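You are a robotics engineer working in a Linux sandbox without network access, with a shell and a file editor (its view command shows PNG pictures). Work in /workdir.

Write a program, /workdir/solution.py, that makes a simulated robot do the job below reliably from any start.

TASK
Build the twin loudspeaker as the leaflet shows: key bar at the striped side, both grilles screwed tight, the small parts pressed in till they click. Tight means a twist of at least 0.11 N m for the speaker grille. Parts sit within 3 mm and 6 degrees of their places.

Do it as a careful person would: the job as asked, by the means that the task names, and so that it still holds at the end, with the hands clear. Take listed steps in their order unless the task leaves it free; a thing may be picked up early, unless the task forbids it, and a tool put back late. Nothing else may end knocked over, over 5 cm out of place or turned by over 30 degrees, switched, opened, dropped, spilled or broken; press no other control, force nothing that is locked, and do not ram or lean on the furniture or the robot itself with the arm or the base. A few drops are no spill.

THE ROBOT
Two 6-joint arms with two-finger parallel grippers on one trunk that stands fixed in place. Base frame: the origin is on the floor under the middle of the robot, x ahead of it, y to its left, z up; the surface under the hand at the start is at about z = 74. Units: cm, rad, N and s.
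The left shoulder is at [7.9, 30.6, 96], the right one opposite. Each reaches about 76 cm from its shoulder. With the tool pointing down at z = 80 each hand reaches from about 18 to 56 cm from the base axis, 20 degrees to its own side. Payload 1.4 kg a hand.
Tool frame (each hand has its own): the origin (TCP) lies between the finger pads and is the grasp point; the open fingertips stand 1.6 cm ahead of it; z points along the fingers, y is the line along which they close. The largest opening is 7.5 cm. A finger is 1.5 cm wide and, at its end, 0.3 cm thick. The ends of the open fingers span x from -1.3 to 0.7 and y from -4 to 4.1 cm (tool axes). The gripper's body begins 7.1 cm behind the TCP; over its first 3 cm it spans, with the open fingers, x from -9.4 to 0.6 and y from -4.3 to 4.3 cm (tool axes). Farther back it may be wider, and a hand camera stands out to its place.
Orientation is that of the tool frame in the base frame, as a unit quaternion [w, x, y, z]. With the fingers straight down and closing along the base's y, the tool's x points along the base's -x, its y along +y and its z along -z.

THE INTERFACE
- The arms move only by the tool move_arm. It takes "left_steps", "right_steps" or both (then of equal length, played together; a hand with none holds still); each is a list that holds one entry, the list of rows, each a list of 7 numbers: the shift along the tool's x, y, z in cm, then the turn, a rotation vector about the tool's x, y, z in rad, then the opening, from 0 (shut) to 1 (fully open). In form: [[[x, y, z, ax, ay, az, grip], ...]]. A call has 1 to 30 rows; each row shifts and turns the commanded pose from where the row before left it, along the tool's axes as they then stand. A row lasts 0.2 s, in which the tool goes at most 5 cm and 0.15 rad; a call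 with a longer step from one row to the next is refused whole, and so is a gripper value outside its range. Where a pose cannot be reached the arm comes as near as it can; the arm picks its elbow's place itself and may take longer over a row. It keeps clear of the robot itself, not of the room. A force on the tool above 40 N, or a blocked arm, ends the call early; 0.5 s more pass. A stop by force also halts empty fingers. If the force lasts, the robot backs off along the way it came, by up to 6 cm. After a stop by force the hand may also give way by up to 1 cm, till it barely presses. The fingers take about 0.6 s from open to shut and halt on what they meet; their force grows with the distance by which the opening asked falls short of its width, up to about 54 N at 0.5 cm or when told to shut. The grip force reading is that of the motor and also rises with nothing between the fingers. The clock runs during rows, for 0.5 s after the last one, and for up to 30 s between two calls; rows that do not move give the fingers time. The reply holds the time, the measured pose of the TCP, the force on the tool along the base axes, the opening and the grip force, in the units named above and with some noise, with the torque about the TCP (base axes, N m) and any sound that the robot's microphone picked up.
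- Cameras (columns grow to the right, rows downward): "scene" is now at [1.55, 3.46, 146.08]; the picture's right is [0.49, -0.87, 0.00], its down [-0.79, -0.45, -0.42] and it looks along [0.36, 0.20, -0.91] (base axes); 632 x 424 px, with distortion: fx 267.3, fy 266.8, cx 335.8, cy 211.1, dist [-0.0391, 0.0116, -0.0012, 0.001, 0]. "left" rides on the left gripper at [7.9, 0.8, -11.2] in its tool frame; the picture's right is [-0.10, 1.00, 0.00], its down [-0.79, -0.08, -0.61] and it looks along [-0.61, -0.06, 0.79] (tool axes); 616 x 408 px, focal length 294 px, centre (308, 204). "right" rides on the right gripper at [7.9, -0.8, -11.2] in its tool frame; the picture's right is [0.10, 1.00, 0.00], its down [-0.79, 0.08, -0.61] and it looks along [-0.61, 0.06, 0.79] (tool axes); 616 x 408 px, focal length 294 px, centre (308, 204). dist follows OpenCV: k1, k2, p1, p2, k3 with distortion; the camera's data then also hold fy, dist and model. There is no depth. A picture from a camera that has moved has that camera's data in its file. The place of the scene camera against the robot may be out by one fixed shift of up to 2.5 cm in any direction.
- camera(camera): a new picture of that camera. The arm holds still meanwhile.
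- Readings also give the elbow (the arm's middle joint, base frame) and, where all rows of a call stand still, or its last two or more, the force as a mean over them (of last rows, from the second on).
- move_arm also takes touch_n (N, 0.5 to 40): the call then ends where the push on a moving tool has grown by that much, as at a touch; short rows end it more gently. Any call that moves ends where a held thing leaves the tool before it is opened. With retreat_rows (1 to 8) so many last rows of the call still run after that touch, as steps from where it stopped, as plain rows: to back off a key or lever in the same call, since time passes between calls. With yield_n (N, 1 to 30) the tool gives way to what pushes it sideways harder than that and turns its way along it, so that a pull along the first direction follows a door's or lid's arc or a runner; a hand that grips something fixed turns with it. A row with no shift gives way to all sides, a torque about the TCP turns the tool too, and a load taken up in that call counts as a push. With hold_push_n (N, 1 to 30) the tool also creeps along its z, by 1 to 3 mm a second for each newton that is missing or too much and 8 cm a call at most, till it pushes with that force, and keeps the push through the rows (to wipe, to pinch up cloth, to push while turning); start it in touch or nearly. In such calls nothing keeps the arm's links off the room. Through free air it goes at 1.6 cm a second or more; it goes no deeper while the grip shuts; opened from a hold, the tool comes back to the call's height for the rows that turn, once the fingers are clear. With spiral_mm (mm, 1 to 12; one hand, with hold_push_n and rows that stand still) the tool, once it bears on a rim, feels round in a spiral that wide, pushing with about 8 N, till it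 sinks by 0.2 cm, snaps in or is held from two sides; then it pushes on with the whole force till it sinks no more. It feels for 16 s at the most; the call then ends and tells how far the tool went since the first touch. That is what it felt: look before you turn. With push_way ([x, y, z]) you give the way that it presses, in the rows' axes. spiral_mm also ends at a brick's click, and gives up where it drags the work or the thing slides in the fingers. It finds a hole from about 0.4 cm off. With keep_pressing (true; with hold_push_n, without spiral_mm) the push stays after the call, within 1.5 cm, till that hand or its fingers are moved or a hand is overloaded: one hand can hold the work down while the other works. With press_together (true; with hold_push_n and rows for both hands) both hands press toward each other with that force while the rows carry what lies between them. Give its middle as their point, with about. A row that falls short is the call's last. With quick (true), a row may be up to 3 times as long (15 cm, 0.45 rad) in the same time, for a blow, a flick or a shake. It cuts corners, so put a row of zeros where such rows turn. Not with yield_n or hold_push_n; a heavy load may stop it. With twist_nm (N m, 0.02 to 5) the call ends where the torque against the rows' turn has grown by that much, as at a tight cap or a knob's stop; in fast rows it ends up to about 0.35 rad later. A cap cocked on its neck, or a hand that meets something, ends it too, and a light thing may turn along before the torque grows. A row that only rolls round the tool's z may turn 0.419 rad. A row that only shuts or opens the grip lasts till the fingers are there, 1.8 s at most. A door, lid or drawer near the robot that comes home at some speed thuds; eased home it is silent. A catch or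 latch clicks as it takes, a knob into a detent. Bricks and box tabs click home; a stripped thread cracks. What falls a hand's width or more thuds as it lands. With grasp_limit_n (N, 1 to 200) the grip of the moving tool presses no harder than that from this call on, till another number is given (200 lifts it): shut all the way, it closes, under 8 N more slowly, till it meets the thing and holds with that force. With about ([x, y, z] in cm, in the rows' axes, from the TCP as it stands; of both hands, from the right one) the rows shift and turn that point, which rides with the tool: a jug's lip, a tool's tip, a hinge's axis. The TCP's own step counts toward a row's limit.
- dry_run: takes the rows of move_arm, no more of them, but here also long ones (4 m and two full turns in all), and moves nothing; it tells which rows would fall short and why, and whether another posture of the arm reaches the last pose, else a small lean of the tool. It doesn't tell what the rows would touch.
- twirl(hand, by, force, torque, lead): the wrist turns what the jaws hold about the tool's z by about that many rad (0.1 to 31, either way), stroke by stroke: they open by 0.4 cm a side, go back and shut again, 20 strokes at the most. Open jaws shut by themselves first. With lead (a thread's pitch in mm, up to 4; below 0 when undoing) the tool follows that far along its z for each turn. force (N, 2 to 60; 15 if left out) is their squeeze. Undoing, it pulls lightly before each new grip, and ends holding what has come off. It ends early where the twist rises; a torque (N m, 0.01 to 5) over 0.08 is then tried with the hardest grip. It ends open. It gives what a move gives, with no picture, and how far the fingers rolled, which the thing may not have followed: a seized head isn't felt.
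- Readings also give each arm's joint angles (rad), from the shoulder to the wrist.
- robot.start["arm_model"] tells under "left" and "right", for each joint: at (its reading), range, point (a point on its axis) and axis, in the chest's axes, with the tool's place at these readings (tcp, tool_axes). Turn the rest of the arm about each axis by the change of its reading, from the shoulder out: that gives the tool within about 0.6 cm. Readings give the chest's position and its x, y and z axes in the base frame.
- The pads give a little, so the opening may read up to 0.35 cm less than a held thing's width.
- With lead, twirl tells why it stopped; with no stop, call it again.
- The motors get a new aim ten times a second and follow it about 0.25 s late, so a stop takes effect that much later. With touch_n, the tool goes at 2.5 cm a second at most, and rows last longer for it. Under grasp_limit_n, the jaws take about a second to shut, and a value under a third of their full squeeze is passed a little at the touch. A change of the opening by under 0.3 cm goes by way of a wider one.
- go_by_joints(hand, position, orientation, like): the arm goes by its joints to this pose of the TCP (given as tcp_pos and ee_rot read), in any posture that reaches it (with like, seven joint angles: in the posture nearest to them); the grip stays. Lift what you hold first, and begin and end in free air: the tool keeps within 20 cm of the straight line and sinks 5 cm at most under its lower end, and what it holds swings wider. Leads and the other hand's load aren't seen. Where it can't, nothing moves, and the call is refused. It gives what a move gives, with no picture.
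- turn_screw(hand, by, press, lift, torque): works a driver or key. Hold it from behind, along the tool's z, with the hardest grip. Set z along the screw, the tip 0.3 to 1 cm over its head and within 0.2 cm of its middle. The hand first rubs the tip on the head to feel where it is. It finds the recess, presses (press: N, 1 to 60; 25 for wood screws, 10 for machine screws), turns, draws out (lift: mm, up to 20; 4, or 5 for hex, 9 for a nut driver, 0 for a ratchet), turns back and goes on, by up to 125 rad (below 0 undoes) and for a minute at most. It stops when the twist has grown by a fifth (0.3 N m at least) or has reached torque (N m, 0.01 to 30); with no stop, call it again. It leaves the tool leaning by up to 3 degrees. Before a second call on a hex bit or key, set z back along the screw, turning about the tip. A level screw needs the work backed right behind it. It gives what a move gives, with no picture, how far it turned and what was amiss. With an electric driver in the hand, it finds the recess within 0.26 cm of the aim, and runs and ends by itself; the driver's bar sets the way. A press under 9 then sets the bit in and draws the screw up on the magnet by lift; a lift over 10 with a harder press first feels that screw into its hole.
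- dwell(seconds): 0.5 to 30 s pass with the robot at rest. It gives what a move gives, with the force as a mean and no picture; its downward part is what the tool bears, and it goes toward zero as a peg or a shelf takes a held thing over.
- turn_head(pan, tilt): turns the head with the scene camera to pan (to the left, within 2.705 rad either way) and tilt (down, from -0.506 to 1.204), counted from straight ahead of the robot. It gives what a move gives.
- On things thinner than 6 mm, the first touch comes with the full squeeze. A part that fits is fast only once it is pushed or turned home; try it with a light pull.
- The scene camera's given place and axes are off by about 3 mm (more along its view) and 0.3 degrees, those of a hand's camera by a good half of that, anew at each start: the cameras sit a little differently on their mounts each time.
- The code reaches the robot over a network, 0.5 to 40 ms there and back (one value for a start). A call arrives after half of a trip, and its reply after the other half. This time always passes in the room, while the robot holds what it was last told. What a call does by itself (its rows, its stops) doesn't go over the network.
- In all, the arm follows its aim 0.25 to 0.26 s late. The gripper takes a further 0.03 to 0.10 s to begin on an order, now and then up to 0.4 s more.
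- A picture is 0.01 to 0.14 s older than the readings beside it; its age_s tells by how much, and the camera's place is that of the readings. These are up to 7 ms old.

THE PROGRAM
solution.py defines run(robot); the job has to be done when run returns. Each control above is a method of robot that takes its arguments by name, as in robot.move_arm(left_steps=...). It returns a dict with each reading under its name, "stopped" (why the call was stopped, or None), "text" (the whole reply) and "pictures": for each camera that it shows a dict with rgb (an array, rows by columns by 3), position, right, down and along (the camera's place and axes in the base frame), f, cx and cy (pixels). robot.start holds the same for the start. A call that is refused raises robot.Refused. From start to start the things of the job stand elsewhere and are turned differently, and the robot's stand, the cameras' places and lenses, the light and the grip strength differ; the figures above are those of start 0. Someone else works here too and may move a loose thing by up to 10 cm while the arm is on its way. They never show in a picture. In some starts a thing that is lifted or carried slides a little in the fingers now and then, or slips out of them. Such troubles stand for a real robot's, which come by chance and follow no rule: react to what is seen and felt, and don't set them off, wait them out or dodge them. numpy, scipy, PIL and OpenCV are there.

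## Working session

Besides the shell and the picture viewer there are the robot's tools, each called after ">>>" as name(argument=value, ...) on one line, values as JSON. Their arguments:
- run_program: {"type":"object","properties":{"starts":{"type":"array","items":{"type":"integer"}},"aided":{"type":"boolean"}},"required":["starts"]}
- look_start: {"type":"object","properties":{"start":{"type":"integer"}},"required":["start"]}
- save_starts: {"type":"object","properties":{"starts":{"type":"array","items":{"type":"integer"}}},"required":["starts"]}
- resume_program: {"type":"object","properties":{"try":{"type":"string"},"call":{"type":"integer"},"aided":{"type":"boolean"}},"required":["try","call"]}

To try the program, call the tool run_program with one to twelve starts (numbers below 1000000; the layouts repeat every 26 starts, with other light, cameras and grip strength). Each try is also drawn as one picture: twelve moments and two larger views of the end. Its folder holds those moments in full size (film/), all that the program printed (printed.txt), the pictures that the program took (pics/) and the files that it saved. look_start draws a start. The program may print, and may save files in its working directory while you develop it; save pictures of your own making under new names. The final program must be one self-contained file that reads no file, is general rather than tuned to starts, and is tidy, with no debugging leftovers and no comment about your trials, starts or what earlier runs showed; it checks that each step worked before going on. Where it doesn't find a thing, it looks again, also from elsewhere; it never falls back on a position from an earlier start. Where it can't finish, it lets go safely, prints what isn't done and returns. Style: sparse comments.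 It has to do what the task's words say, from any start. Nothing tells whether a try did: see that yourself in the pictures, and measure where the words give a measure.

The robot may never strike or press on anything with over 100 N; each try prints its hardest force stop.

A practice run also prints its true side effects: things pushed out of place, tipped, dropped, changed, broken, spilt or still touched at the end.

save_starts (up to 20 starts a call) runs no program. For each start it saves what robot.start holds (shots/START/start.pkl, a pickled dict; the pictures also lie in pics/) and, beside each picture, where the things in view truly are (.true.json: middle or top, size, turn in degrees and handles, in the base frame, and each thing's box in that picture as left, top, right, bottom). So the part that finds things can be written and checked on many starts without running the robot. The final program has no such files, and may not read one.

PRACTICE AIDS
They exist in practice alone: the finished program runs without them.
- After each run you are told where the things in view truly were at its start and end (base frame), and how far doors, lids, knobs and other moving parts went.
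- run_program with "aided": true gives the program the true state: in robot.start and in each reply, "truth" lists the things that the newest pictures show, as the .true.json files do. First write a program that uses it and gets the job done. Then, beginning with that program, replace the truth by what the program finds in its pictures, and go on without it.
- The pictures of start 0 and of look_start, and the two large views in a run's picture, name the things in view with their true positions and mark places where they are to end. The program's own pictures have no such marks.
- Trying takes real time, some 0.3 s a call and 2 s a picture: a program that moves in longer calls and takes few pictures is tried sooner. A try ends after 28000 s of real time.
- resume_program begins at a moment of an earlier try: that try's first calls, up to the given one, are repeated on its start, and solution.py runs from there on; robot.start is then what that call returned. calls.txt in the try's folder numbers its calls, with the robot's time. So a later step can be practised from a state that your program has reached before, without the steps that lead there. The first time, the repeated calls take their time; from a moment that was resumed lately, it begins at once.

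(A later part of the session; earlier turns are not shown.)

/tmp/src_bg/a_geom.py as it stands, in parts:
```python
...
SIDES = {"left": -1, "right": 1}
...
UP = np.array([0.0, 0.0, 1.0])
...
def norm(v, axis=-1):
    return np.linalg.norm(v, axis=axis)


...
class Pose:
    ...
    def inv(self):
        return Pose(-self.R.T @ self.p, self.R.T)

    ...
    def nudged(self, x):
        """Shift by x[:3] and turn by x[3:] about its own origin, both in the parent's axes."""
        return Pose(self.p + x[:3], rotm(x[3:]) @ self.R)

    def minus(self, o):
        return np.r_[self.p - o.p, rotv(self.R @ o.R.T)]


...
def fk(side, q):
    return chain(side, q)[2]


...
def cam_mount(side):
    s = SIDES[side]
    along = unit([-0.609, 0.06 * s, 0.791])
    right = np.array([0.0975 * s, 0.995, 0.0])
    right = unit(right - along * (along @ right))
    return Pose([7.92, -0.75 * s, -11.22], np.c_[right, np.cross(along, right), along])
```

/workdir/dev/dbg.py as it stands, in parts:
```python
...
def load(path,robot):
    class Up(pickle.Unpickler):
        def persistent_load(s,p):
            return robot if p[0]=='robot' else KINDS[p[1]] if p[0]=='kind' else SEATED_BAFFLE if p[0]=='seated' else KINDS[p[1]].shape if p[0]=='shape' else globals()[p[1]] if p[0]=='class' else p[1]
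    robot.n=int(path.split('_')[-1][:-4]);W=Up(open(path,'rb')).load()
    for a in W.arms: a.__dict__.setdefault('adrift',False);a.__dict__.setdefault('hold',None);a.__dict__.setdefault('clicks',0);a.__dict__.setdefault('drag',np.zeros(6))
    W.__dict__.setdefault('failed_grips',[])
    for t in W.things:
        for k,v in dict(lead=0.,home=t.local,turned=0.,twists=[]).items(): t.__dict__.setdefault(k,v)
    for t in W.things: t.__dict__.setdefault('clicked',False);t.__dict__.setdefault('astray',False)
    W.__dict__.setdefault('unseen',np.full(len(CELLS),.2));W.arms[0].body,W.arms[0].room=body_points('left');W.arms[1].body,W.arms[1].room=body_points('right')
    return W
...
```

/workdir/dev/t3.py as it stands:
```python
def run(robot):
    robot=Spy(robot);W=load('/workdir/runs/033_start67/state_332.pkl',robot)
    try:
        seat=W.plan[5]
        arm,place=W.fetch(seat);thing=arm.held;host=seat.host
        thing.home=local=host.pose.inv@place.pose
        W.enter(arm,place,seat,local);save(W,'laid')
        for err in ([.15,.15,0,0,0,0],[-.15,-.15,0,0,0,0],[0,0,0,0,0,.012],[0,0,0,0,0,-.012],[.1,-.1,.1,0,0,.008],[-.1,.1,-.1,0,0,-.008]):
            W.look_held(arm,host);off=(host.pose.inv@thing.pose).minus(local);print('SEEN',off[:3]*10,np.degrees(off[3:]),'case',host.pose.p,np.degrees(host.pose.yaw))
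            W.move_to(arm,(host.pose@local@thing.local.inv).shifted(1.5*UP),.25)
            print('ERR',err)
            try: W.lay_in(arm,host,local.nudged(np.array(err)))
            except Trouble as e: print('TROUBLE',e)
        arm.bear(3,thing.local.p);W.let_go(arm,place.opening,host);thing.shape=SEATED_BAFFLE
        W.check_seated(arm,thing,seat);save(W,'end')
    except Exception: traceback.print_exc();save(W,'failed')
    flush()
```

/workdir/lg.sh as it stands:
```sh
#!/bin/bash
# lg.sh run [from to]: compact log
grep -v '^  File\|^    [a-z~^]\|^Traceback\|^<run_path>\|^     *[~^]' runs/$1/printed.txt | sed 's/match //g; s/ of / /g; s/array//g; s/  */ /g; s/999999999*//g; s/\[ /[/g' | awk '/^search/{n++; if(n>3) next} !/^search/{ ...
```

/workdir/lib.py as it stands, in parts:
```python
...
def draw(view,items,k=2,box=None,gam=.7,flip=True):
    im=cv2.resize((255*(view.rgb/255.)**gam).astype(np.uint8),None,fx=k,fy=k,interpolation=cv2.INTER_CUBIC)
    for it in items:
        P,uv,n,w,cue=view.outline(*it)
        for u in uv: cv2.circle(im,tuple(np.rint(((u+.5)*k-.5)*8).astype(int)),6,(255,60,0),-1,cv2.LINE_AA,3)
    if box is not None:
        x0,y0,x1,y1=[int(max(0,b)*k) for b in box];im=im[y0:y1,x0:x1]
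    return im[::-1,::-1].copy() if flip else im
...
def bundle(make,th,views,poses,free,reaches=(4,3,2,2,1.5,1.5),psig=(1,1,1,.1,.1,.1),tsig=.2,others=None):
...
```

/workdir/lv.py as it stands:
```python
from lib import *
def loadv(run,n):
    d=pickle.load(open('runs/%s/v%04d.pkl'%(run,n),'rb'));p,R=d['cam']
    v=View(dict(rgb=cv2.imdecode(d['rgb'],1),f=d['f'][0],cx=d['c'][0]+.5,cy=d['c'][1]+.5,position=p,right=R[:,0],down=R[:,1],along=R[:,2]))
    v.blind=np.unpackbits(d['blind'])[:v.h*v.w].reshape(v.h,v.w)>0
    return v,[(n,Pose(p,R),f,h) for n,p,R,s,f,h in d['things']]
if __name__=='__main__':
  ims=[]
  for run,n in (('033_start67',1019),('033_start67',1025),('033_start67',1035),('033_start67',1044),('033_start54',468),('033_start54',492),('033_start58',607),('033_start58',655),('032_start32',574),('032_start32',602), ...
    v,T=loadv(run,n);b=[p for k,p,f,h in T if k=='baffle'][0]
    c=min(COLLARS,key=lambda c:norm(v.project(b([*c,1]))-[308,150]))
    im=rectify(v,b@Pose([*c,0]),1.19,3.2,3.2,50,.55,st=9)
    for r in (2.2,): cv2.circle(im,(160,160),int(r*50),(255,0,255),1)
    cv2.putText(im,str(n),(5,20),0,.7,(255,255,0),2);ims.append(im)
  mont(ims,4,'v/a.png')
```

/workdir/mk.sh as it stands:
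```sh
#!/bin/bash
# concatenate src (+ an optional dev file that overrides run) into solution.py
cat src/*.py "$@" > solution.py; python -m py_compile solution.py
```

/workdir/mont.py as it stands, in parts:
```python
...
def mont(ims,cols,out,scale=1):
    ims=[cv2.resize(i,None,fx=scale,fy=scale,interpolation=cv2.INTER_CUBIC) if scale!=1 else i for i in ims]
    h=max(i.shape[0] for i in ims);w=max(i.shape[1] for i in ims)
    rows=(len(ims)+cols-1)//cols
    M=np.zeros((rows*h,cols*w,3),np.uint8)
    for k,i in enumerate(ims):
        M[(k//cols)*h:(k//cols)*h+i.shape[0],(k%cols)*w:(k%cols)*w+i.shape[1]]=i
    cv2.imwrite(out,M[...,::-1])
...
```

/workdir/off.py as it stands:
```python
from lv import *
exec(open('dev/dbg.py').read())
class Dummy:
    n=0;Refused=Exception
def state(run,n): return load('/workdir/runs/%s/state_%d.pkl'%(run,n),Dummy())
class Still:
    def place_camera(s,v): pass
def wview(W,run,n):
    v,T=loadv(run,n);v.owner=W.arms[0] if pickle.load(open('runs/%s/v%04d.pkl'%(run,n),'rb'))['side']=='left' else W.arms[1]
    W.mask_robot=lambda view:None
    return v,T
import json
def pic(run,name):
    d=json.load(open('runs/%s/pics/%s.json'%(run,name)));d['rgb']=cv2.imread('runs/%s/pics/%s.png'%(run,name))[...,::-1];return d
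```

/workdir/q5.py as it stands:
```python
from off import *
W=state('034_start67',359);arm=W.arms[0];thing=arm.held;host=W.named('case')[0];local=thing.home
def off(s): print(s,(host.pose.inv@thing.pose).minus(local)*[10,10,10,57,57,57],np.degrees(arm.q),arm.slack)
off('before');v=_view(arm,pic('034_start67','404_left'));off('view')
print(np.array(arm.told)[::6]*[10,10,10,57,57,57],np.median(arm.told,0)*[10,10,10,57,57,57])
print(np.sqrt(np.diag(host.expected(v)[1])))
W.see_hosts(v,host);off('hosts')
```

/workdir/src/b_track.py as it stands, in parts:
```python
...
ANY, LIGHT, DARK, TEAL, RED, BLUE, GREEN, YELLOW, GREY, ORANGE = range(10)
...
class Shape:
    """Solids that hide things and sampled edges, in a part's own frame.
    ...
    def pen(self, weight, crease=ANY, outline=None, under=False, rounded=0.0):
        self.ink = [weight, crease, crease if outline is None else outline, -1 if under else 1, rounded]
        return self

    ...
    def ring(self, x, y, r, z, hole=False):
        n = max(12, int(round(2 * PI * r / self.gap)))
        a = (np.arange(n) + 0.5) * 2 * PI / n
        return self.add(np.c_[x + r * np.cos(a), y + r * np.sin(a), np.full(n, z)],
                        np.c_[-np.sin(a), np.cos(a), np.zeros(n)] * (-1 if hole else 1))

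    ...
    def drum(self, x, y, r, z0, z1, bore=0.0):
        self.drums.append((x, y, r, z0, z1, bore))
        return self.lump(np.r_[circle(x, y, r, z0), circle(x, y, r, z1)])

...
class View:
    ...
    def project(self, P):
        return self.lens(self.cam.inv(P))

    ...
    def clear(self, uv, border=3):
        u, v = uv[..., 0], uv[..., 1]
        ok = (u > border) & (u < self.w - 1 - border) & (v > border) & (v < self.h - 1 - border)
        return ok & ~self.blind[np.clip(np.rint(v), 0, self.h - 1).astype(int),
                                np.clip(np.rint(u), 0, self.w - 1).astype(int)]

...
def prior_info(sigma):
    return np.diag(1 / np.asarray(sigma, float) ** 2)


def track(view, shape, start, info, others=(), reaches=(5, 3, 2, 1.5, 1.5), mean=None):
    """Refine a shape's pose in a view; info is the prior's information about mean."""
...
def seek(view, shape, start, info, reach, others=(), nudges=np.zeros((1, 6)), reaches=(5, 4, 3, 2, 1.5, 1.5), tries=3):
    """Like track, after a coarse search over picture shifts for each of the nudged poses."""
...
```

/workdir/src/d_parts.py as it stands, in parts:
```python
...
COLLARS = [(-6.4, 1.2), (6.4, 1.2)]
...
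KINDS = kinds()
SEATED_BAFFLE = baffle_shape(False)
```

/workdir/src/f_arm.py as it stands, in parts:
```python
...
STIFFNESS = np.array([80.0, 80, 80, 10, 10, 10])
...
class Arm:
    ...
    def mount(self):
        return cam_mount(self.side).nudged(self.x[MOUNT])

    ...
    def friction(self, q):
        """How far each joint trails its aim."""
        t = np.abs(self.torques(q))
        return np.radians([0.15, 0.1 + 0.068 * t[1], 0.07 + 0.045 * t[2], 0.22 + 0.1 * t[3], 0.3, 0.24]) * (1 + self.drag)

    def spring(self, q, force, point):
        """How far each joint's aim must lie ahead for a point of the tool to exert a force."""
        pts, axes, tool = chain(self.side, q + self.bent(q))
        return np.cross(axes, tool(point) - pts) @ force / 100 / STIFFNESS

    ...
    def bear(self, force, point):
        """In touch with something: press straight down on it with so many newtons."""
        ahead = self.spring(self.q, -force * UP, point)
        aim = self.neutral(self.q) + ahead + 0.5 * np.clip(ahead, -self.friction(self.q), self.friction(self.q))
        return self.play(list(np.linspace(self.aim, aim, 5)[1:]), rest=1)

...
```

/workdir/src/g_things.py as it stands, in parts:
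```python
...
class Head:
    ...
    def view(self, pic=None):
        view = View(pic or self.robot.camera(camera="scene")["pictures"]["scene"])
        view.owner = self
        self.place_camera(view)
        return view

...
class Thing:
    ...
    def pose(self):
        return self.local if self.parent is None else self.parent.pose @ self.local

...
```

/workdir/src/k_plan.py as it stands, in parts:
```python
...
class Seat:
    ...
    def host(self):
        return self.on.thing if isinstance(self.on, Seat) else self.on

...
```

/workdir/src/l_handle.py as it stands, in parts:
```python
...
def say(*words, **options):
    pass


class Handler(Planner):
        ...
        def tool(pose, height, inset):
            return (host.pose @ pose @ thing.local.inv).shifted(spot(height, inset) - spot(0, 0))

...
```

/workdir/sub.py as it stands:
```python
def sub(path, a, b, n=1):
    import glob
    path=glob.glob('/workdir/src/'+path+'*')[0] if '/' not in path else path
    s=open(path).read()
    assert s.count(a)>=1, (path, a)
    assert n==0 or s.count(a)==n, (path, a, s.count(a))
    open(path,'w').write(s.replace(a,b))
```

```bash
cd /workdir; echo "rawview=_view;Arm.view=_view" >> off.py; sed -i 's/_view(arm/rawview(arm/' q5.py; python q5.py
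```

```text
before [-0.53  2.39  0.55  0.62  0.15  0.3 ] [  53.83   28.66  113.98   36.02  100.98 -115.23] [ 1. -1.  1. -1.  1. -1.]
view [0.33 0.67 0.47 0.61 0.06 0.27] [  53.87   28.99  113.51   36.14  101.06 -115.23] [ 1.    1.   -1.    1.    1.   -0.73]
[[-0.53 -0.37  0.29 -0.08 -0.13 -0.06]
 [-0.2  -0.66  0.2  -0.03 -0.07 -0.04]
 [-0.04 -1.04  0.35 -0.06 -0.12 -0.09]
 [-0.11 -0.68  0.39 -0.05 -0.12 -0.03]
 [-0.54 -0.02  0.85 -0.16 -0.12 -0.  ]
 [-0.41 -0.92  0.21 -0.01 -0.11 -0.16]
 [-0.44 -0.43 -0.12 -0.01 -0.02  0.  ]
 [-0.4  -0.97  0.12 -0.07 -0.03 -0.03]
 [-0.58 -0.75  0.3  -0.09 -0.11  0.03]
 [-0.44 -0.67  0.09 -0.09 -0.05  0.07]] [-0.45 -0.51  0.22 -0.04 -0.05 -0.01]
[0.06 0.08 0.06 0.   0.   0.  ]
hosts [-0.34  0.16  1.04  0.6   0.02  0.16] [  53.87   28.99  113.51   36.14  101.06 -115.23] [ 1.    1.   -1.    1.    1.   -0.73]
```

```bash
cd /workdir; cat > q6.py <<'E'
from off import *
for run in sys.argv[1:]:
  A={a[0]:a for a in pickle.load(open('runs/%s/aims.pkl'%run,'rb'))}
  calls=[l.split() for l in open('runs/%s/calls.txt'%run)]
  cams=[int(c[0]) for c in calls if c[-1]=='camera']
  fs=sorted(glob.glob('runs/%s/pics/*.json'%run),key=lambda f:int(f.split('/')[-1].split('_')[0]));fs=[f for f in fs if '000_' not in f];print(run,len(fs),len(cams))
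  for side in SIDES:
    D=[];Rs=[];Q=[]
    for n,f in zip(cams,fs):
        if n-1 not in A or side not in f or A[n-1][1]!=side: continue
        d=json.load(open(f));a=A[n-1]
        told=Pose(d['position'],np.c_[d['right'],d['down'],d['along']]);tool=told@cam_mount(a[1]).inv
        D.append(tool.minus(fk(a[1],a[4])));Rs.append(tool.R);Q.append(a[4])
    D=np.array(D);Rs=np.array(Rs)
    for nm,k,s in (('pos',slice(0,3),10),('rot',slice(3,6),57.3)):
      for model in ('tool','base','both'):
        X=np.concatenate([Rs]*(model!='base')+[np.tile(np.eye(3),(len(D),1,1))]*(model!='tool'),2)
        w=np.ones(len(D),bool)
        for _ in range(3):
            c=np.linalg.lstsq(X[w].reshape(-1,X.shape[2]),D[w][:,k].ravel(),rcond=None)[0];r=D[:,k]-X@c;w=norm(r)<3*np.median(norm(r))
        print(side,len(D),nm,model,c*s,'res',r[w].std(0)*s,'out',(~w).sum())
E
python q6.py 033_start67 033_start54 033_start58 | grep -v 'rot base'
```

```text
033_start67 401 401
left 280 pos tool [-0.41  0.24  0.24] res [0.23 0.21 0.17] out 0
left 280 pos base [ 0.73 -0.71 -0.2 ] res [0.3  0.34 0.2 ] out 0
left 280 pos both [-0.28  0.28 -0.24  0.7  -0.72 -0.44] res [0.17 0.17 0.17] out 2
left 280 rot tool [-0.02 -0.02 -0.02] res [0.03 0.03 0.04] out 0
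left 280 rot both [-0.01 -0.01 -0.01  0.03 -0.05  0.02] res [0.03 0.03 0.04] out 1
right 105 pos tool [ 0.12 -0.54 -0.62] res [0.34 0.33 0.21] out 0
right 105 pos base [-0.42 -0.76  0.58] res [0.24 0.25 0.18] out 0
right 105 pos both [-0.26 -0.26 -0.18 -0.59 -0.65  0.35] res [0.17 0.16 0.17] out 0
right 105 rot tool [ 0.01 -0.05  0.  ] res [0.04 0.04 0.04] out 0
right 105 rot both [ 0.02 -0.01  0.02  0.03 -0.06  0.02] res [0.03 0.03 0.04] out 0
033_start54 195 195
left 88 pos tool [-0.25 -0.28  0.2 ] res [0.31 0.28 0.17] out 0
left 88 pos base [-0.1  -0.57 -0.12] res [0.19 0.25 0.16] out 0
left 88 pos both [-0.24  0.23 -0.1  -0.33 -0.61 -0.28] res [0.15 0.18 0.16] out 0
left 88 rot tool [-0.01  0.02  0.03] res [0.03 0.03 0.03] out 0
left 88 rot both [-0.02 -0.02 -0.05  0.04  0.03 -0.08] res [0.03 0.03 0.03] out 0
right 104 pos tool [-0.03  0.18 -0.51] res [0.27 0.31 0.19] out 5
right 104 pos base [-0.43  0.14  0.47] res [0.26 0.28 0.19] out 0
right 104 pos both [-0.33 -0.36 -0.26 -0.73  0.23  0.13] res [0.16 0.17 0.18] out 2
right 104 rot tool [-0.02 -0.02  0.06] res [0.03 0.04 0.03] out 0
right 104 rot both [ 0.02 -0.02  0.    0.04  0.04 -0.04] res [0.03 0.03 0.03] out 0
033_start58 233 234
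left 151 pos tool [-0.15  0.92  0.15] res [0.34 0.28 0.18] out 32
left 151 pos base [ 0.6   0.84 -0.14] res [0.19 0.19 0.18] out 33
left 151 pos both [-0.19  0.25  0.11  0.35  0.74 -0.05] res [0.14 0.13 0.16] out 35
left 151 rot tool [0.01 0.   0.01] res [0.04 0.03 0.04] out 33
left 151 rot both [-0.02 -0.02 -0.02 -0.01  0.04 -0.03] res [0.03 0.03 0.04] out 33
right 71 pos tool [-0.66 -0.78 -0.12] res [0.21 0.36 0.19] out 14
right 71 pos base [ 0.92 -0.54  0.35] res [0.24 0.21 0.2 ] out 14
right 71 pos both [-0.04 -0.31  0.28  0.73 -0.34  0.6 ] res [0.17 0.16 0.19] out 14
right 71 rot tool [0.01 0.01 0.04] res [0.03 0.03 0.03] out 14
right 71 rot both [ 0.   -0.01 -0.01  0.    0.03 -0.05] res [0.03 0.02 0.03] out 14
```

```bash
cd /workdir; cat > q7.py <<'E'
from off import *
for run in sys.argv[1:]:
    D={s:[] for s in SIDES};B={s:[] for s in SIDES}
    for f in glob.glob('runs/%s/state_*.pkl'%run):
        W=load('/workdir/'+f,Dummy())
        for n,k,kw,r in getattr(W.robot,'log',[]): pass
        for a in W.arms:
            r=a.reply;q=np.delete(r[a.side+'_joint angles'],2)
            if q[0]>-1.3: D[a.side].append(fk(a.side,q).minus(a.read))
            B[a.side]=a.bias
    for s in SIDES: print(run,s,len(D[s]),np.mean(D[s],0)*[10,10,10,57,57,57],np.std(D[s],0)*[10,10,10,57,57,57],np.degrees(B[s]))
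E
python q7.py 033_start67 033_start54 033_start58
```

```text
033_start67 left 7 [ 0.07  0.08 -0.01  0.    0.01  0.02] [0.1  0.3  0.12 0.05 0.05 0.03] [0. 0. 0. 0. 0. 0.]
033_start67 right 6 [ 0.08  0.08  0.24  0.   -0.05  0.01] [0.39 0.27 0.34 0.04 0.04 0.07] [0. 0. 0. 0. 0. 0.]
033_start54 left 11 [ 0.05 -0.    0.02  0.02 -0.02 -0.02] [0.26 0.3  0.25 0.04 0.07 0.07] [-0.02 -0.15  0.   -0.06 -0.01 -0.03]
033_start54 right 11 [-0.02  0.02 -0.13  0.02 -0.   -0.01] [0.25 0.28 0.4  0.07 0.06 0.07] [ 0.    0.02  0.    0.03 -0.01 -0.02]
033_start58 left 19 [ 0.   -0.07  0.09 -0.    0.01  0.  ] [0.26 0.26 0.23 0.04 0.07 0.07] [ 0.   -0.01  0.   -0.03 -0.01 -0.02]
033_start58 right 3 [ 0.13 -0.02  0.06 -0.02  0.04 -0.05] [0.1  0.35 0.13 0.05 0.02 0.08] [0.   0.01 0.   0.01 0.01 0.01]
```

```bash
cd /workdir; python - <<'E'
from sub import sub
sub('a_','Pose([7.92, -0.75 * s, -11.22]','Pose([7.895, -0.778 * s, -11.23]')
sub('f_','''        nominal = cam_mount(self.side)
        self.told.append((self.read.inv @ view.told).minus(nominal))
        read = view.told @ nominal.nudged(np.median(self.told, 0)).inv
''','''        read = view.told @ cam_mount(self.side).inv
        self.told.append(self.read.minus(read))
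        read = read.nudged(np.median(self.told, 0))
''')
E
cat > q8.py <<'E'
from off import *
import collections
D=collections.defaultdict(list)
for run in glob.glob('runs/03[0-4]_start*'):
    run=run[5:]
    try: A=pickle.load(open('runs/%s/aims.pkl'%run,'rb'))
    except: continue
    arms={s:None for s in SIDES}
    st=sorted(glob.glob('runs/%s/state_*.pkl'%run))
    try: W=load('/workdir/'+st[0],Dummy())
    except Exception as e: continue
    idx={a[0]:i for i,a in enumerate(A)}
    for f in sorted(glob.glob('runs/%s/v*.pkl'%run)):
        n=int(f[-8:-4]);d=pickle.load(open(f,'rb'))
        held=[t for t in d['things'] if t[5]]
        i=idx.get(n-1)
        if i is None or i<1 or d['side']=='head' or A[i][1]!=A[i-1][1] or A[i][2] is not True: continue
        name=held[0][0] if held else 'none'
        arm=[a for a in W.arms if a.side==d['side']][0];a=A[i];q=a[4];dq=q-A[i-1][4]
        c=np.zeros(3)
        if held:
            tool=Pose(*d['cam'])@arm.mount.inv;c=tool.inv(Pose(held[0][1],held[0][2])(KINDS[name].centre))
        arm.load=0;arm.drag[:]=0
        sp=arm.spring(q,9.81*UP,c);fr=arm.friction(q)
        for j in (1,2,3,4):
            if abs(dq[j])>np.radians(.4): D[name].append((j,sp[j]*STIFFNESS[j],np.sign(dq[j])*fr[j]*STIFFNESS[j],(a[3]-q)[j]*STIFFNESS[j]))
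for k,v in D.items():
    v=np.array(v);out=[]
    for js in ((1,),(2,),(3,),(4,)):
        u=v[np.isin(v[:,0],js)]
        if len(u)>8: out.append('j%d n%d m %.3f f %.2f'%(js[0],len(u),*np.linalg.lstsq(u[:,1:3],u[:,3],rcond=None)[0]))
    print(k,KINDS[k].mass if k in KINDS else 0,out)
E
python q8.py
```

```text
none 0 ['j1 n1302 m -0.003 f 0.76', 'j2 n1231 m 0.030 f 0.97', 'j3 n1332 m -0.001 f 0.86', 'j4 n922 m 0.043 f 0.86']
pad 0.01 ['j1 n62 m -0.571 f 0.06', 'j2 n13 m -0.124 f -5.31', 'j3 n73 m 0.004 f 0.61', 'j4 n9 m -0.432 f 0.08']
battery 0.06 ['j3 n10 m -0.086 f 0.82']
radio 0.01 ['j1 n56 m -0.197 f 1.18', 'j2 n31 m -0.098 f -2.28', 'j3 n55 m -0.338 f -0.47', 'j4 n10 m -0.121 f 0.19']
baffle 0.12 ['j1 n68 m 0.003 f 1.55', 'j2 n31 m 0.177 f 1.25', 'j3 n72 m 0.231 f 1.73', 'j4 n29 m 0.031 f -0.47']
rivet 0.01 ['j1 n9 m -0.007 f 0.48']
driver 0.01 []
grille 0.01 []
tube 0.01 []
knob 0.01 []
amplifier 0.02 []
white 0.01 []
```

```bash
cd /workdir; cat > q8.py <<'E'
from off import *
import collections
D=collections.defaultdict(list)
for run in glob.glob('runs/03[2-4]_start*'):
    run=run[5:]
    try: A=pickle.load(open('runs/%s/aims.pkl'%run,'rb'));W=load('/workdir/'+sorted(glob.glob('runs/%s/state_*.pkl'%run))[0],Dummy())
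    except Exception as e: continue
    H=[]
    for f in sorted(glob.glob('runs/%s/v*.pkl'%run)):
        n=int(f[-8:-4]);d=pickle.load(open(f,'rb'));held=[t for t in d['things'] if t[5]]
        if held and d['side']!='head':
            arm=[a for a in W.arms if a.side==d['side']][0];tool=Pose(*d['cam'])@arm.mount.inv
            H.append((n,held[0][0],arm,tool.inv(Pose(held[0][1],held[0][2])(KINDS[held[0][0]].centre))))
    for i,a in enumerate(A):
        h=[h for h in H if 0<h[0]-a[0]<4 and h[2].side==a[1]]
        if not h or a[2] is not True or A[i-1][1]!=a[1]: continue
        n,name,arm,c=h[0];q=a[4];dq=q-A[i-1][4];arm.load=0;arm.drag[:]=0
        sp=arm.spring(q,9.81*UP,c);fr=arm.friction(q)
        for j in (1,2,3,4):
            if abs(dq[j])>np.radians(.15): D[name].append((j,sp[j]*STIFFNESS[j],np.sign(dq[j])*fr[j]*STIFFNESS[j],(a[3]-q)[j]*STIFFNESS[j]))
for k,v in D.items():
    v=np.array(v);out=[]
    for js in ((1,),(2,),(3,),(4,)):
        u=v[np.isin(v[:,0],js)]
        if len(u)>8: out.append('j%d n%d/%d m %.3f f %.2f'%(js[0],len(u),(u[:,2]>0).sum(),*np.linalg.lstsq(u[:,1:3],u[:,3],rcond=None)[0]))
    print(k,KINDS[k].mass if k in KINDS else 0,out)
E
python q8.py
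```

```text
battery 0.06 ['j1 n41/17 m 0.038 f 0.74', 'j2 n16/9 m 0.018 f 0.44', 'j3 n42/23 m -0.338 f 0.31', 'j4 n24/13 m 0.012 f 0.33']
amplifier 0.02 ['j1 n47/15 m -0.047 f 0.73', 'j2 n32/20 m -0.168 f -0.92', 'j3 n67/32 m -0.045 f 0.38', 'j4 n24/10 m 0.057 f 0.23']
case 0.27 ['j1 n14/0 m 3.799 f -12.82', 'j2 n12/11 m 0.141 f -0.54', 'j3 n14/6 m 0.301 f 0.55', 'j4 n10/10 m 0.348 f -0.41']
pad 0.01 ['j1 n80/35 m -0.067 f 0.77', 'j2 n49/38 m -0.102 f -0.28', 'j3 n86/38 m 0.028 f 0.61', 'j4 n51/21 m 0.004 f 1.06']
radio 0.01 ['j1 n38/18 m -0.034 f 0.84', 'j2 n24/13 m -0.122 f -0.57', 'j3 n55/29 m -0.006 f 0.29', 'j4 n21/12 m 0.122 f 0.52']
baffle 0.12 ['j1 n228/114 m 0.041 f 0.99', 'j2 n144/63 m 0.099 f 0.73', 'j3 n277/137 m 0.115 f 1.55', 'j4 n167/95 m 0.102 f 0.51']
rivet 0.01 ['j1 n117/48 m -0.012 f 0.58', 'j2 n82/46 m -0.096 f -0.39', 'j3 n137/74 m -0.013 f -0.01', 'j4 n56/20 m -0.006 f 0.18']
driver 0.01 ['j1 n33/19 m -0.130 f 0.78', 'j2 n22/13 m -0.128 f -0.82', 'j3 n35/18 m 0.040 f 0.03', 'j4 n14/5 m -1.055 f 0.13']
grille 0.01 ['j1 n18/13 m 0.047 f 0.45', 'j2 n16/7 m -0.074 f -0.60', 'j3 n22/12 m 0.095 f -0.28', 'j4 n10/2 m -1.003 f 0.37']
tube 0.01 ['j1 n11/5 m 0.021 f 0.50', 'j2 n9/7 m -0.016 f 0.07', 'j3 n12/5 m 0.022 f -0.16']
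tweeter 0.01 []
knob 0.01 ['j1 n9/4 m 0.134 f 0.33', 'j3 n9/4 m 0.057 f -0.24']
yellow 0.01 ['j1 n11/5 m -0.045 f 0.81', 'j3 n10/7 m -0.037 f 0.86']
white 0.01 ['j1 n11/3 m -0.038 f 0.80', 'j3 n12/5 m 0.009 f 1.03']
red 0.01 ['j1 n9/2 m -0.077 f 0.53', 'j2 n9/6 m -0.038 f -0.48', 'j3 n10/7 m -1.642 f 0.91']
```

```bash
cd /workdir; sed -i "s/^    for a in W.arms: a.__dict__.setdefault('adrift'/    if int(path.split('runs\/')[1][:3])<35:\n        for a in W.arms: a.told=[]\n&/" dev/dbg.py; sed -i 's/^        seat=W.plan\[5\]/        for _ in range(4): W.arms[0].view()\n&/' dev/t3.py; ./mk.sh dev/dbg.py dev/t3.py
```

```text
(no output)
```

>>> resume_program(try="033_start67", call=332)

```text
start 67: the program ran to its end; ended at 680 s after 104 calls; force stops 0; side effects: none; picture: runs/035_start67/film.png
truly, at the start (base frame, cm): speaker case middle [58.3, -3.7, 76.5], turned 100.0 degrees; battery pack middle [30.8, 1.1, 74.9], turned 104.0 degrees; amplifier board middle [58.7, 15.7, 74.7], turned 33.0 degrees; damping pad middle [70.3, 31.5, 75.0], turned 51.0 degrees; damping pad middle [40.5, 7.7, 75.0], turned -78.0 degrees; baffle plate middle [35.0, 25.3, 74.7], turned -157.0 degrees; speaker driver middle [35.2, -38.6, 75.5], turned -171.0 degrees; speaker driver middle [38.0, -30.2, 75.5], turned -114.0 degrees; radio module middle [38.4, -13.2, 74.7], turned 72.0 degrees; push rivet middle [22.0, -41.4, 75.0], turned 84.0 degrees; push rivet middle [29.1, -6.2, 75.0], turned 85.0 degrees; push rivet middle [27.2, -22.9, 75.0], turned 63.0 degrees; push rivet middle [39.2, -21.6, 75.0], turned 110.0 degrees; speaker grille middle [61.2, -36.7, 74.6], turned -138.0 degrees; speaker grille middle [50.9, -53.9, 74.6], turned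 168.0 degrees; tweeter middle [58.8, -28.2, 75.1], turned 37.0 degrees
truly, at the end (base frame, cm): speaker case middle [35.2, 7.8, 76.5], turned 10.0 degrees; battery pack middle [30.6, 5.6, 75.5], turned -169.0 degrees; damping pad middle [39.5, 12.4, 75.6], turned 10.0 degrees; damping pad middle [29.6, 10.6, 75.6], turned -170.0 degrees; baffle plate middle [35.1, 7.8, 79.1], turned 10.0 degrees; speaker driver middle [35.2, -38.6, 75.5], turned -171.0 degrees; speaker driver middle [38.0, -30.2, 75.5], turned -114.0 degrees; push rivet middle [22.0, -41.4, 75.0], turned 84.0 degrees; push rivet middle [29.1, -6.2, 75.0], turned 85.0 degrees; push rivet middle [27.2, -22.9, 75.0], turned 63.0 degrees; speaker grille middle [61.2, -36.7, 74.6], turned -138.0 degrees; speaker grille middle [50.9, -53.9, 74.6], turned 168.0 degrees; tweeter middle [58.8, -28.2, 75.1], turned 37.0 degrees; bass tube middle [40.8, -8.2, 75.7], turned 56.0 degrees; red button middle [40.3, -1.7, 74.8], turned 176.0 degrees; white button middle [35.1, -7.4, 74.8], turned -92.0 degrees
42 -1.01] [ 2.85  1.35 -0.03] 391
  laid [1.28 1.47 1.72] [ 0.82 -0.07 -0.06] [ 2.6 -2.3  0.3] 392
   hosts [match 0.82 of 109] [1]   held match 0.57 of 536 0 [ 2.66 -3.77  2.83] [ 0.78 -0.05  9.8 ] 393
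SEEN [-0.43 -0.34  2.01] [ 0.77 -0.12 -0.08] case [36.05  7.76 74.  ] 9.877774240097159
ERR [0, 0, 0, 0, 0, 0.012]
   hosts [match 0.79 of 69] [0]   held match 0.62 of 563 2 [ 2.66 -3.78  2.83] [ 2.65  2.28 10.49] 397
  corner [2.6  2.66 2.33] [ 2.91  2.25 -0.07] 399
  corner [ 1.13  1.   -0.3 ] [2.58 2.04 0.07] 400
  corner [ 0.52  1.22 -0.76] [2.77 1.86 0.06] 401
  laid [-0.21  1.08  1.7 ] [ 0.88  0.17 -0.22] [ 0.9 -3.5  0. ] 402
   hosts [match 0.84 of 119] [4]   held match 0.55 of 563 1 [ 2.66 -3.78  2.83] [ 0.83  0.2  10.18] 403
SEEN [-0.44  0.21  1.84] [0.84 0.13 0.24] case [36.06  7.76 74.  ] 9.932963259952725
ERR [0, 0, 0, 0, 0, -0.012]
   hosts [match 0.85 of 71] [1]   held match 0.62 of 563 1 [ 2.66 -3.78  2.83] [2.81 2.06 9.09] 407
  corner [2.2  1.18 3.94] [ 2.83  1.71 -0.15] 408
  corner [ 1.26  0.89 -0.74] [ 2.99  1.58 -0.13] 409
  corner [ 0.02  1.33 -1.22] [2.61 1.36 0.47] 410
  laid [-0.14  0.25  1.15] [0.12 0.18 0.48] [ 2.2 -5.2 -2.4] 411
   hosts [match 0.84 of 119] [1]   held match 0.57 of 528 0 [ 2.66 -3.78  2.83] [0.1  0.22 9.73] 412
SEEN [-0.59  0.16  1.08] [ 0.11  0.2  -0.19] case [36.07  7.76 74.  ] 9.920614770750682
ERR [0.1, -0.1, 0.1, 0, 0, 0.008]
   hosts [match 0.75 of 57] [0]   held match 0.63 of 563 1 [ 2.66 -3.78  2.83] [ 2.45  2.02 10.41] 416
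  corner [3.26 4.06 2.41] [ 3.49  2.38 -0.23] 418
  corner [ 1.63  1.09 -1.34] [ 2.97  2.12 -0.13] 419
  corner [ 1.47  1.13 -2.17] [ 3.12  1.9  -0.17] 420
  laid [-1.11  1.7   0.65] [ 0.88  0.32 -0.05] [ 3.6 -4.8 -2.7] 421
   hosts [match 0.85 of 123] [4]   held match 0.56 of 563 1 [ 2.66 -3.78  2.82] [ 0.88  0.43 10.18] 422
SEEN [-0.82  0.23  1.74] [0.91 0.35 0.24] case [36.08  7.76 74.  ] 9.945091886326153
ERR [-0.1, 0.1, -0.1, 0, 0, -0.008]
   hosts [match 0.82 of 71] [1]   held match 0.62 of 563 1 [ 2.66 -3.78  2.82] [2.82 2.25 9.26] 426
  corner [2.71 2.47 3.5 ] [ 3.13  2.04 -0.21] 427
  corner [ 0.21  0.23 -0.59] [ 2.79  1.6  -0.07] 428
  corner [-0.4   0.25 -0.67] [2.43 1.44 0.24] 429
  laid [ 0.69 -0.02  2.49] [ 0.14 -0.02  0.35] [ 0.1 -3.  -0.9] 430
   hosts [match 0.81 of 220] [1]  seated? [match 0.88 of 445, match 0.88 of 445] [0, 2] [array([-0.5,  0.8,  0.3, -0.1,  0.1, -0. ]), array([-0.5,  0.8,  0.2, -0.1,  0.1, -0. ])] 436
== state end after call 436 real 235 s, cpu 27
```

```bash
cd /workdir; W=150 ./lg.sh 035_start67 | grep -v '^ hosts' | head -90
```

```text
fit baffle at 35.7, 25.8 left pitch -11 cost 3.8 short 0.0
 grip miss [0.35 0.56 0.63] width 2.36 2.4 49.4 345
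 corner [3.02 2.84 1.92] [2.7 2.56 0.24] 358
 corner [0.82 0.77 -0.52] [2.47 2.08 0.27] 359
 corner [0.12 1.47 -0.52] [2.6 1.82 0.31] 360
 laid [0.08 1.02 0.77] [0.47 -0. 0.07] [1.6 -4.8 -0.2] 361
== state laid after call 361 real 73 s, cpu 12
SEEN [-0.37 0.17 1.16] [0.36 -0.04 0. ] case [36.06 7.78 74. ] 9.776627515295031
ERR [0.15, 0.15, 0, 0, 0, 0]
 corner [3. 3.03 2.03] [3.11 2.34 -0.17] 367
 corner [2.08 2.73 -0.15] [3.11 2.08 -0.05] 368
 corner [1.56 3.35 -0.53] [3.26 1.76 0.06] 369
 laid [-1.42 2.62 4.35] [0.91 0.28 0. ] [1.4 -5. 1.7] 370
 corner [2.52 2.03 4.28] [3.12 -2.45 0.43] 376
 corner [-2.26 -0.93 2.51] [2.37 -0.79 0.36] 377
 corner [-2.46 -1.21 0.14] [2.33 -0.7 0.33] 378
 laid [-1.61 -1.2 1.18] [0.27 -0.13 -0.07] [2.2 -4.4 -1. ] 379
SEEN [-0.44 -0.25 1.41] [0.2 -0.18 -0.07] case [36.02 7.76 74. ] 9.861627977408158
ERR [-0.15, -0.15, 0, 0, 0, 0]
 corner [2.94 2.76 2.91] [3.02 2.26 -0.28] 389
 corner [-0.87 0.88 0.8 ] [2.66 1.28 -0.04] 390
 corner [-0.72 1.42 -1.01] [2.85 1.35 -0.03] 391
 laid [1.28 1.47 1.72] [0.82 -0.07 -0.06] [2.6 -2.3 0.3] 392
SEEN [-0.43 -0.34 2.01] [0.77 -0.12 -0.08] case [36.05 7.76 74. ] 9.877774240097159
ERR [0, 0, 0, 0, 0, 0.012]
 corner [2.6 2.66 2.33] [2.91 2.25 -0.07] 399
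 corner [1.13 1. -0.3 ] [2.58 2.04 0.07] 400
 corner [0.52 1.22 -0.76] [2.77 1.86 0.06] 401
 laid [-0.21 1.08 1.7 ] [0.88 0.17 -0.22] [0.9 -3.5 0. ] 402
SEEN [-0.44 0.21 1.84] [0.84 0.13 0.24] case [36.06 7.76 74. ] 9.932963259952725
ERR [0, 0, 0, 0, 0, -0.012]
 corner [2.2 1.18 3.94] [2.83 1.71 -0.15] 408
 corner [1.26 0.89 -0.74] [2.99 1.58 -0.13] 409
 corner [0.02 1.33 -1.22] [2.61 1.36 0.47] 410
 laid [-0.14 0.25 1.15] [0.12 0.18 0.48] [2.2 -5.2 -2.4] 411
SEEN [-0.59 0.16 1.08] [0.11 0.2 -0.19] case [36.07 7.76 74. ] 9.920614770750682
ERR [0.1, -0.1, 0.1, 0, 0, 0.008]
 corner [3.26 4.06 2.41] [3.49 2.38 -0.23] 418
 corner [1.63 1.09 -1.34] [2.97 2.12 -0.13] 419
 corner [1.47 1.13 -2.17] [3.12 1.9 -0.17] 420
 laid [-1.11 1.7 0.65] [0.88 0.32 -0.05] [3.6 -4.8 -2.7] 421
SEEN [-0.82 0.23 1.74] [0.91 0.35 0.24] case [36.08 7.76 74. ] 9.945091886326153
ERR [-0.1, 0.1, -0.1, 0, 0, -0.008]
 corner [2.71 2.47 3.5 ] [3.13 2.04 -0.21] 427
 corner [0.21 0.23 -0.59] [2.79 1.6 -0.07] 428
 corner [-0.4 0.25 -0.67] [2.43 1.44 0.24] 429
 laid [0.69 -0.02 2.49] [0.14 -0.02 0.35] [0.1 -3. -0.9] 430
== state end after call 436 real 235 s, cpu 27
```

```bash
cd /workdir; python - <<'E'
from sub import sub
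sub('l_','''            off = (host.pose.inv @ thing.pose).minus(local)
            say("  laid", off[:3] * 10, np.degrees(off[3:]), arm.force, self.robot.n)
            if off[2] + 10.94 * abs(off[4]) + 5.44 * abs(off[3]) < 0.42:
                return
''','''            arm.bear(2, thing.local.p)
            off = (host.pose.inv @ thing.pose).minus(local)
            say("  laid", off[:3] * 10, np.degrees(off[3:]), arm.force, self.robot.n)
            if off[2] + 10.94 * abs(off[4]) + 5.44 * abs(off[3]) < 0.38:
                return
''')
E
cat > q9.py <<'E'
from lv import *
ims=[];cnt={}
for run in ('033_start54','033_start58','033_start67','032_start41','032_start32'):
    k=0
    for f in sorted(glob.glob('runs/%s/v*.pkl'%run)):
        n=int(f[-8:-4]);d=pickle.load(open(f,'rb'))
        if d['side']=='head': continue
        for name,p,R,s,fitted,held in d['things']:
            if name=='driver' and norm(p-d['cam'][0])<20 and R[2,2]>.98:
                v,T=loadv(run,n);c=p+[0,0,3];uv=v.project(c)
                kind='held' if held else 'seat' if p[2]>75 else 'table'
                if v.clear(uv,25) and cnt.get((run,kind),0)<(2 if kind!='table' else 1) and (run,kind,n//12) not in cnt:
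                    cnt[run,kind]=cnt.get((run,kind),0)+1;cnt[run,kind,n//12]=1
                    r=int(3*294/norm(c-v.cam.p));u,w=uv.astype(int);im=np.pad(v.rgb,((99,99),(99,99),(0,0)))[w+99-r:w+99+r,u+99-r:u+99+r][::-1,::-1]
                    im=cv2.resize((255*(im/255.)**.5).astype(np.uint8),(320,320),interpolation=cv2.INTER_CUBIC);cv2.putText(im,'%s %d %s'%(run[-2:],n,kind),(5,20),0,.7,(255,255,0),2);ims.append(im)
mont(ims[:18],6,'v/a.png')
E
python q9.py
```

```text
(no output)
```

View /workdir/v/a.png

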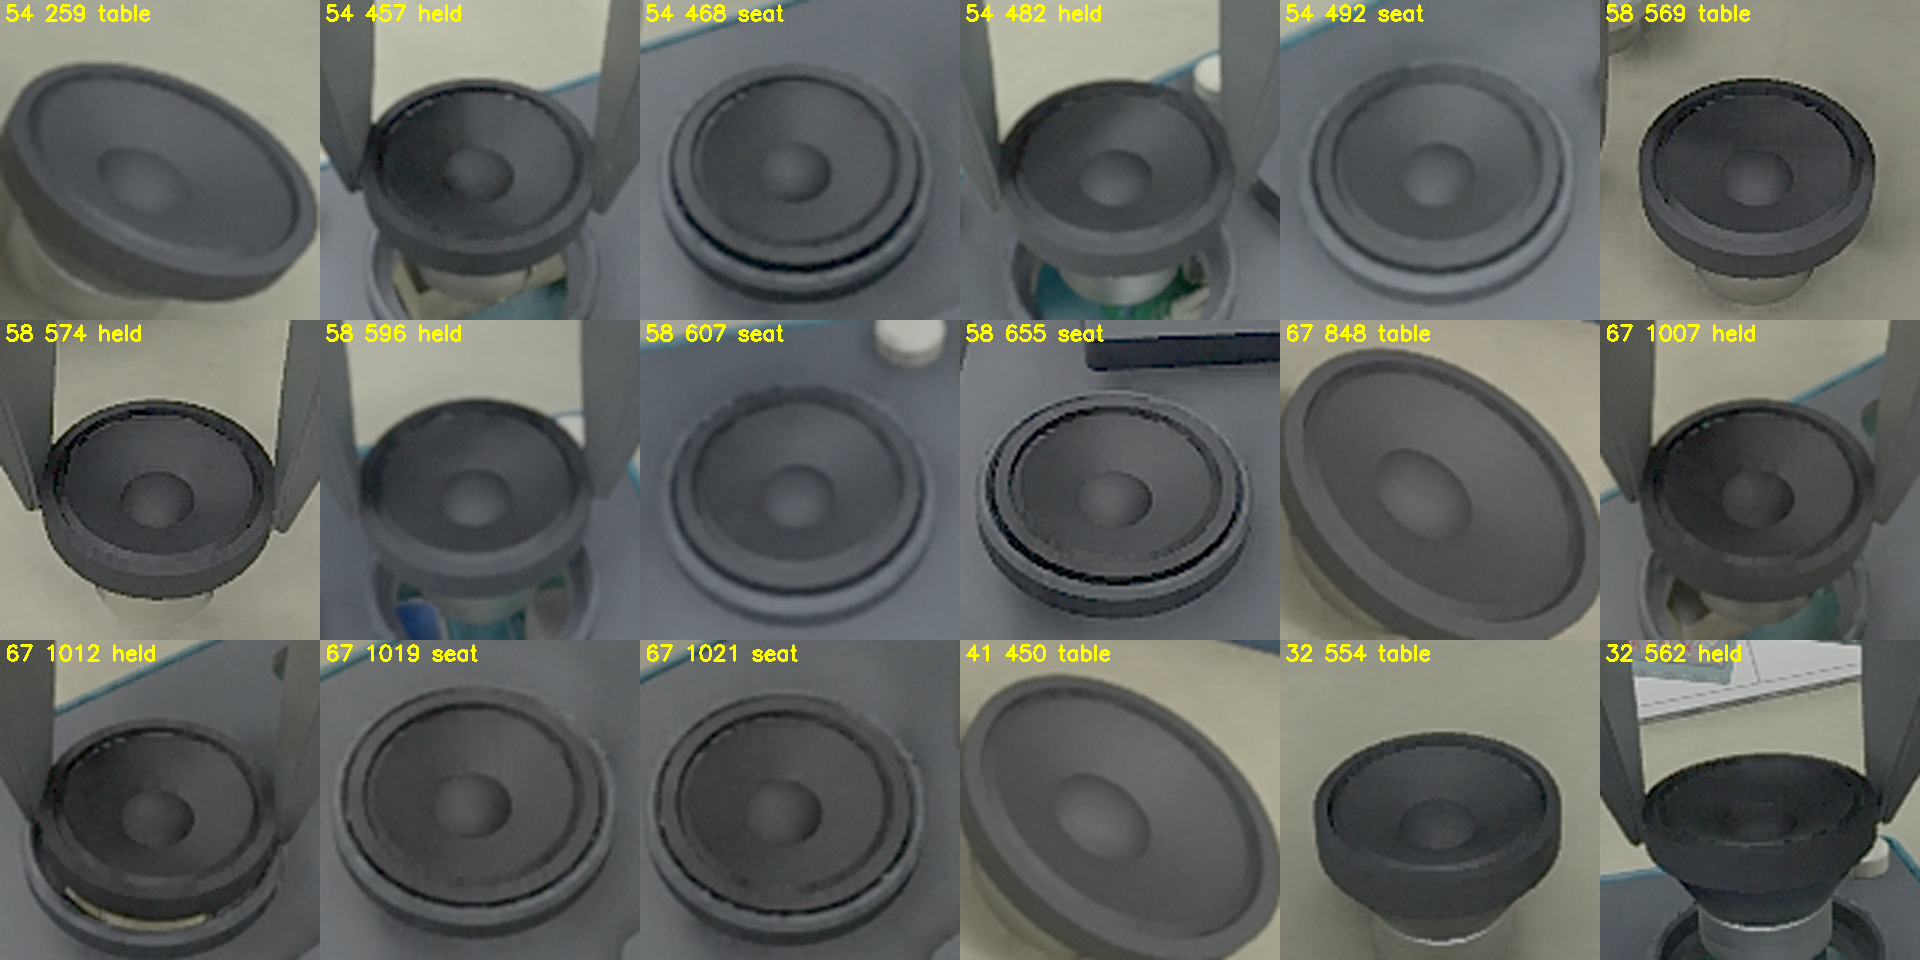

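```bash
cd /workdir; cat > q10.py <<'E'
from lv import *
def mk(r1=2.2,z1=3.,r2=1.87,r3=.65,z3=2.45,w3=.5,far=1):
    S=Shape(.22).drum(0,0,2.18,2.31,2.4)
    S.pen(1,LIGHT,ANY).ring(0,0,r1,z1).pen(1,LIGHT).ring(0,0,r2,z1,hole=True).pen(w3).ring(0,0,r3,z3)
    return S
V=[];P=[];O=[];tag=[]
for run,n in (('033_start67',1019),('033_start67',1021),('033_start67',1025),('033_start67',1035),('033_start67',1044),('033_start54',468),('033_start54',492),('033_start58',607),('033_start58',655),('032_start32',574),('032_start32',602),('032_start32',606),('032_start32',610)):
    v,T=loadv(run,n);b=[p for k,p,f,h in T if k=='baffle'][0]
    c=min(COLLARS,key=lambda c:norm(v.project(b([*c,1]))-[308,150]))
    V.append(v);P.append(b@Pose([*c,.5-2.31]));O.append([(SEATED_BAFFLE,b,-.012)]);tag.append((run[-2:],n))
if __name__=='__main__':
  th,_=bundle(mk,dict(r1=2.2,z1=3.,r2=1.87,r3=.65,z3=2.45),V[:10],P[:10],['r1','z1','r2','r3','z3'],reaches=(2,2,1.5,1.5),psig=(.06,.06,.02,.005,.005,.005),others=O[:10])
  ims=[]
  for S in (mk(**th),KINDS['driver'].shape):
    for v,p,o,t in zip(V,P,O,tag):
        a=track(v,S,p,prior_info([.08,.08,.06,.01,.01,.01]),o,(3,2,1.5,1.5))
        b=seek(v,S,p,prior_info([.3,.3,.4,.08,.08,.01]),14,o)
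        print(t,a,a.pose.minus(p)*[10,10,10,57,57,57],b,b.pose.minus(p)*[10,10,10,57,57,57])
        u=v.project(p([0,0,3]));r=3*294/norm(p.p+[0,0,3]-v.cam.p)
        if len(ims)<13: ims.append(cv2.resize(draw(v,[(S,a.pose,o)],4,(*(u-r),*(u+r)),.5),(300,300)))
  mont(ims,6,'v/a.png')
E
python q10.py
```

```text
match [0.74 0.67 0.8  0.74 0.65 0.84 0.67 0.67 0.8  0.67]
r1=2.209(0.004), z1=3.000(0.024), r2=1.940(0.004), r3=0.689(0.005), z3=2.438(0.026)
('67', 1019) match 0.80 of 128 [-0.32 -0.34 -0.34 -0.   -0.16 -0.  ] match 0.76 of 128 [-0.19  0.02 -0.55  0.4  -0.27  0.  ]
('67', 1021) match 0.78 of 128 [-0.25 -0.36 -0.55 -0.04 -0.1  -0.  ] match 0.66 of 128 [-0.01  1.19 -0.49  2.33 -0.33 -0.  ]
('67', 1025) match 0.85 of 128 [-0.56 -0.67  0.05  0.05 -0.01  0.  ] match 0.85 of 128 [-0.63 -0.79 -0.   -0.12  0.15  0.  ]
('67', 1035) match 0.85 of 128 [-0.56 -0.66 -0.01 -0.09 -0.26 -0.  ] match 0.85 of 128 [-0.38 -1.01 -0.31 -0.46 -0.46  0.  ]
('67', 1044) match 0.76 of 128 [-0.17 -0.53 -0.46 -0.08 -0.13 -0.  ] match 0.76 of 128 [ 0.18 -0.58 -0.69 -0.35 -0.57  0.  ]
('54', 468) match 0.85 of 128 [-0.13  0.61  0.15  0.16 -0.03 -0.  ] match 0.85 of 128 [-0.06  0.93 -0.1   0.47 -0.01 -0.  ]
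('54', 492) match 0.69 of 128 [ 0.31 -0.03  0.17 -0.1  -0.17 -0.  ] match 0.69 of 128 [ 0.55 -0.02  0.1  -0.05 -0.5   0.  ]
('58', 607) match 0.68 of 128 [ 0.24 -0.12  0.13 -0.04 -0.08  0.  ] match 0.69 of 128 [ 0.41 -0.19  0.02 -0.1  -0.25  0.  ]
('58', 655) match 0.83 of 126 [-0.03 -0.34  0.05  0.1  -0.2   0.  ] match 0.82 of 126 [ 0.02 -0.54  0.25  0.01 -0.4   0.  ]
('32', 574) match 0.70 of 123 [-0.08 -0.35 -0.08  0.26  0.21 -0.  ] match 0.70 of 123 [-0.16 -0.31 -0.05  0.31  0.26 -0.  ]
('32', 602) match 0.44 of 124 [ 0.5   1.29  0.66  0.41 -0.33  0.  ] match 0.89 of 128 [ 2.54  5.2   3.64  8.12 -4.22 -0.  ]
('32', 606) match 0.45 of 128 [ 1.07 -0.09 -0.07  0.44  0.35 -0.  ] match 0.82 of 128 [ 2.65  5.18  2.97  8.24 -3.92 -0.  ]
('32', 610) match 0.44 of 128 [-0.1  -0.11  0.46  0.21 -0.16  0.  ] match 0.70 of 126 [ 2.6   5.08  3.54  8.08 -4.29 -0.01]
('67', 1019) match 0.63 of 75 [-0.85 -0.13  1.53  1.53 -0.06  0.  ] match 0.64 of 38 [  2.83   0.5   -3.82   2.35 -10.53   0.03]
('67', 1021) match 0.63 of 76 [-0.45 -0.34  1.62  1.35 -0.46 -0.  ] match 0.59 of 96 [-2.31 -4.22  6.   -1.21  0.71  0.  ]
('67', 1025) match 0.66 of 79 [-0.69 -0.46  0.62  0.   -0.13  0.  ] match 0.69 of 42 [-1.72 -1.31 -4.14  1.27  3.72  0.02]
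('67', 1035) match 0.63 of 83 [-0.47 -0.17  0.85  0.1  -0.58 -0.  ] match 0.71 of 79 [-1.14  2.36  3.51  2.5  -0.55  0.  ]
('67', 1044) match 0.62 of 76 [-0.25 -0.41  1.41  0.92 -1.01 -0.  ] match 0.62 of 41 [-0.63  1.65 -4.39  7.25  2.96 -0.02]
('54', 468) match 0.62 of 81 [-0.2   0.35  0.85  0.44 -0.13 -0.  ] match 0.66 of 71 [ 3.1  -1.81 -1.07 -4.09 -4.31  0.01]
('54', 492) match 0.59 of 79 [ 0.19  0.11  0.77 -0.17 -0.47 -0.  ] match 0.57 of 97 [-4.6   2.98  6.31  1.62  2.53  0.  ]
('58', 607) match 0.64 of 79 [ 0.17 -0.05  0.45 -0.08 -0.29  0.  ] match 0.53 of 96 [-3.2   1.59  4.14  0.89  1.79  0.  ]
('58', 655) match 0.65 of 73 [-0.43 -0.4   1.18  1.06 -0.09  0.  ] match 0.70 of 65 [ 3.2  -1.63 -1.21 -2.81 -4.12 -0.  ]
('32', 574) match 0.72 of 70 [-0.2  -0.18  0.06  0.34  0.08  0.  ] match 0.72 of 69 [-1.5   0.9   1.1   0.98  0.32  0.  ]
('32', 602) match 0.39 of 76 [-0.12  1.33  0.63  0.59  0.07  0.  ] match 0.58 of 84 [ 0.66  4.88  2.11  6.42 -0.89  0.01]
('32', 606) match 0.56 of 96 [ 0.95 -0.18  0.04  0.67  0.37 -0.  ] match 0.64 of 68 [ 2.88  4.95 -1.71  9.4  -1.22  0.  ]
('32', 610) match 0.41 of 86 [-0.24 -0.18  0.46  0.32 -0.21  0.  ] match 0.78 of 98 [ 2.71  6.59  7.27  7.4  -3.15 -0.  ]
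```

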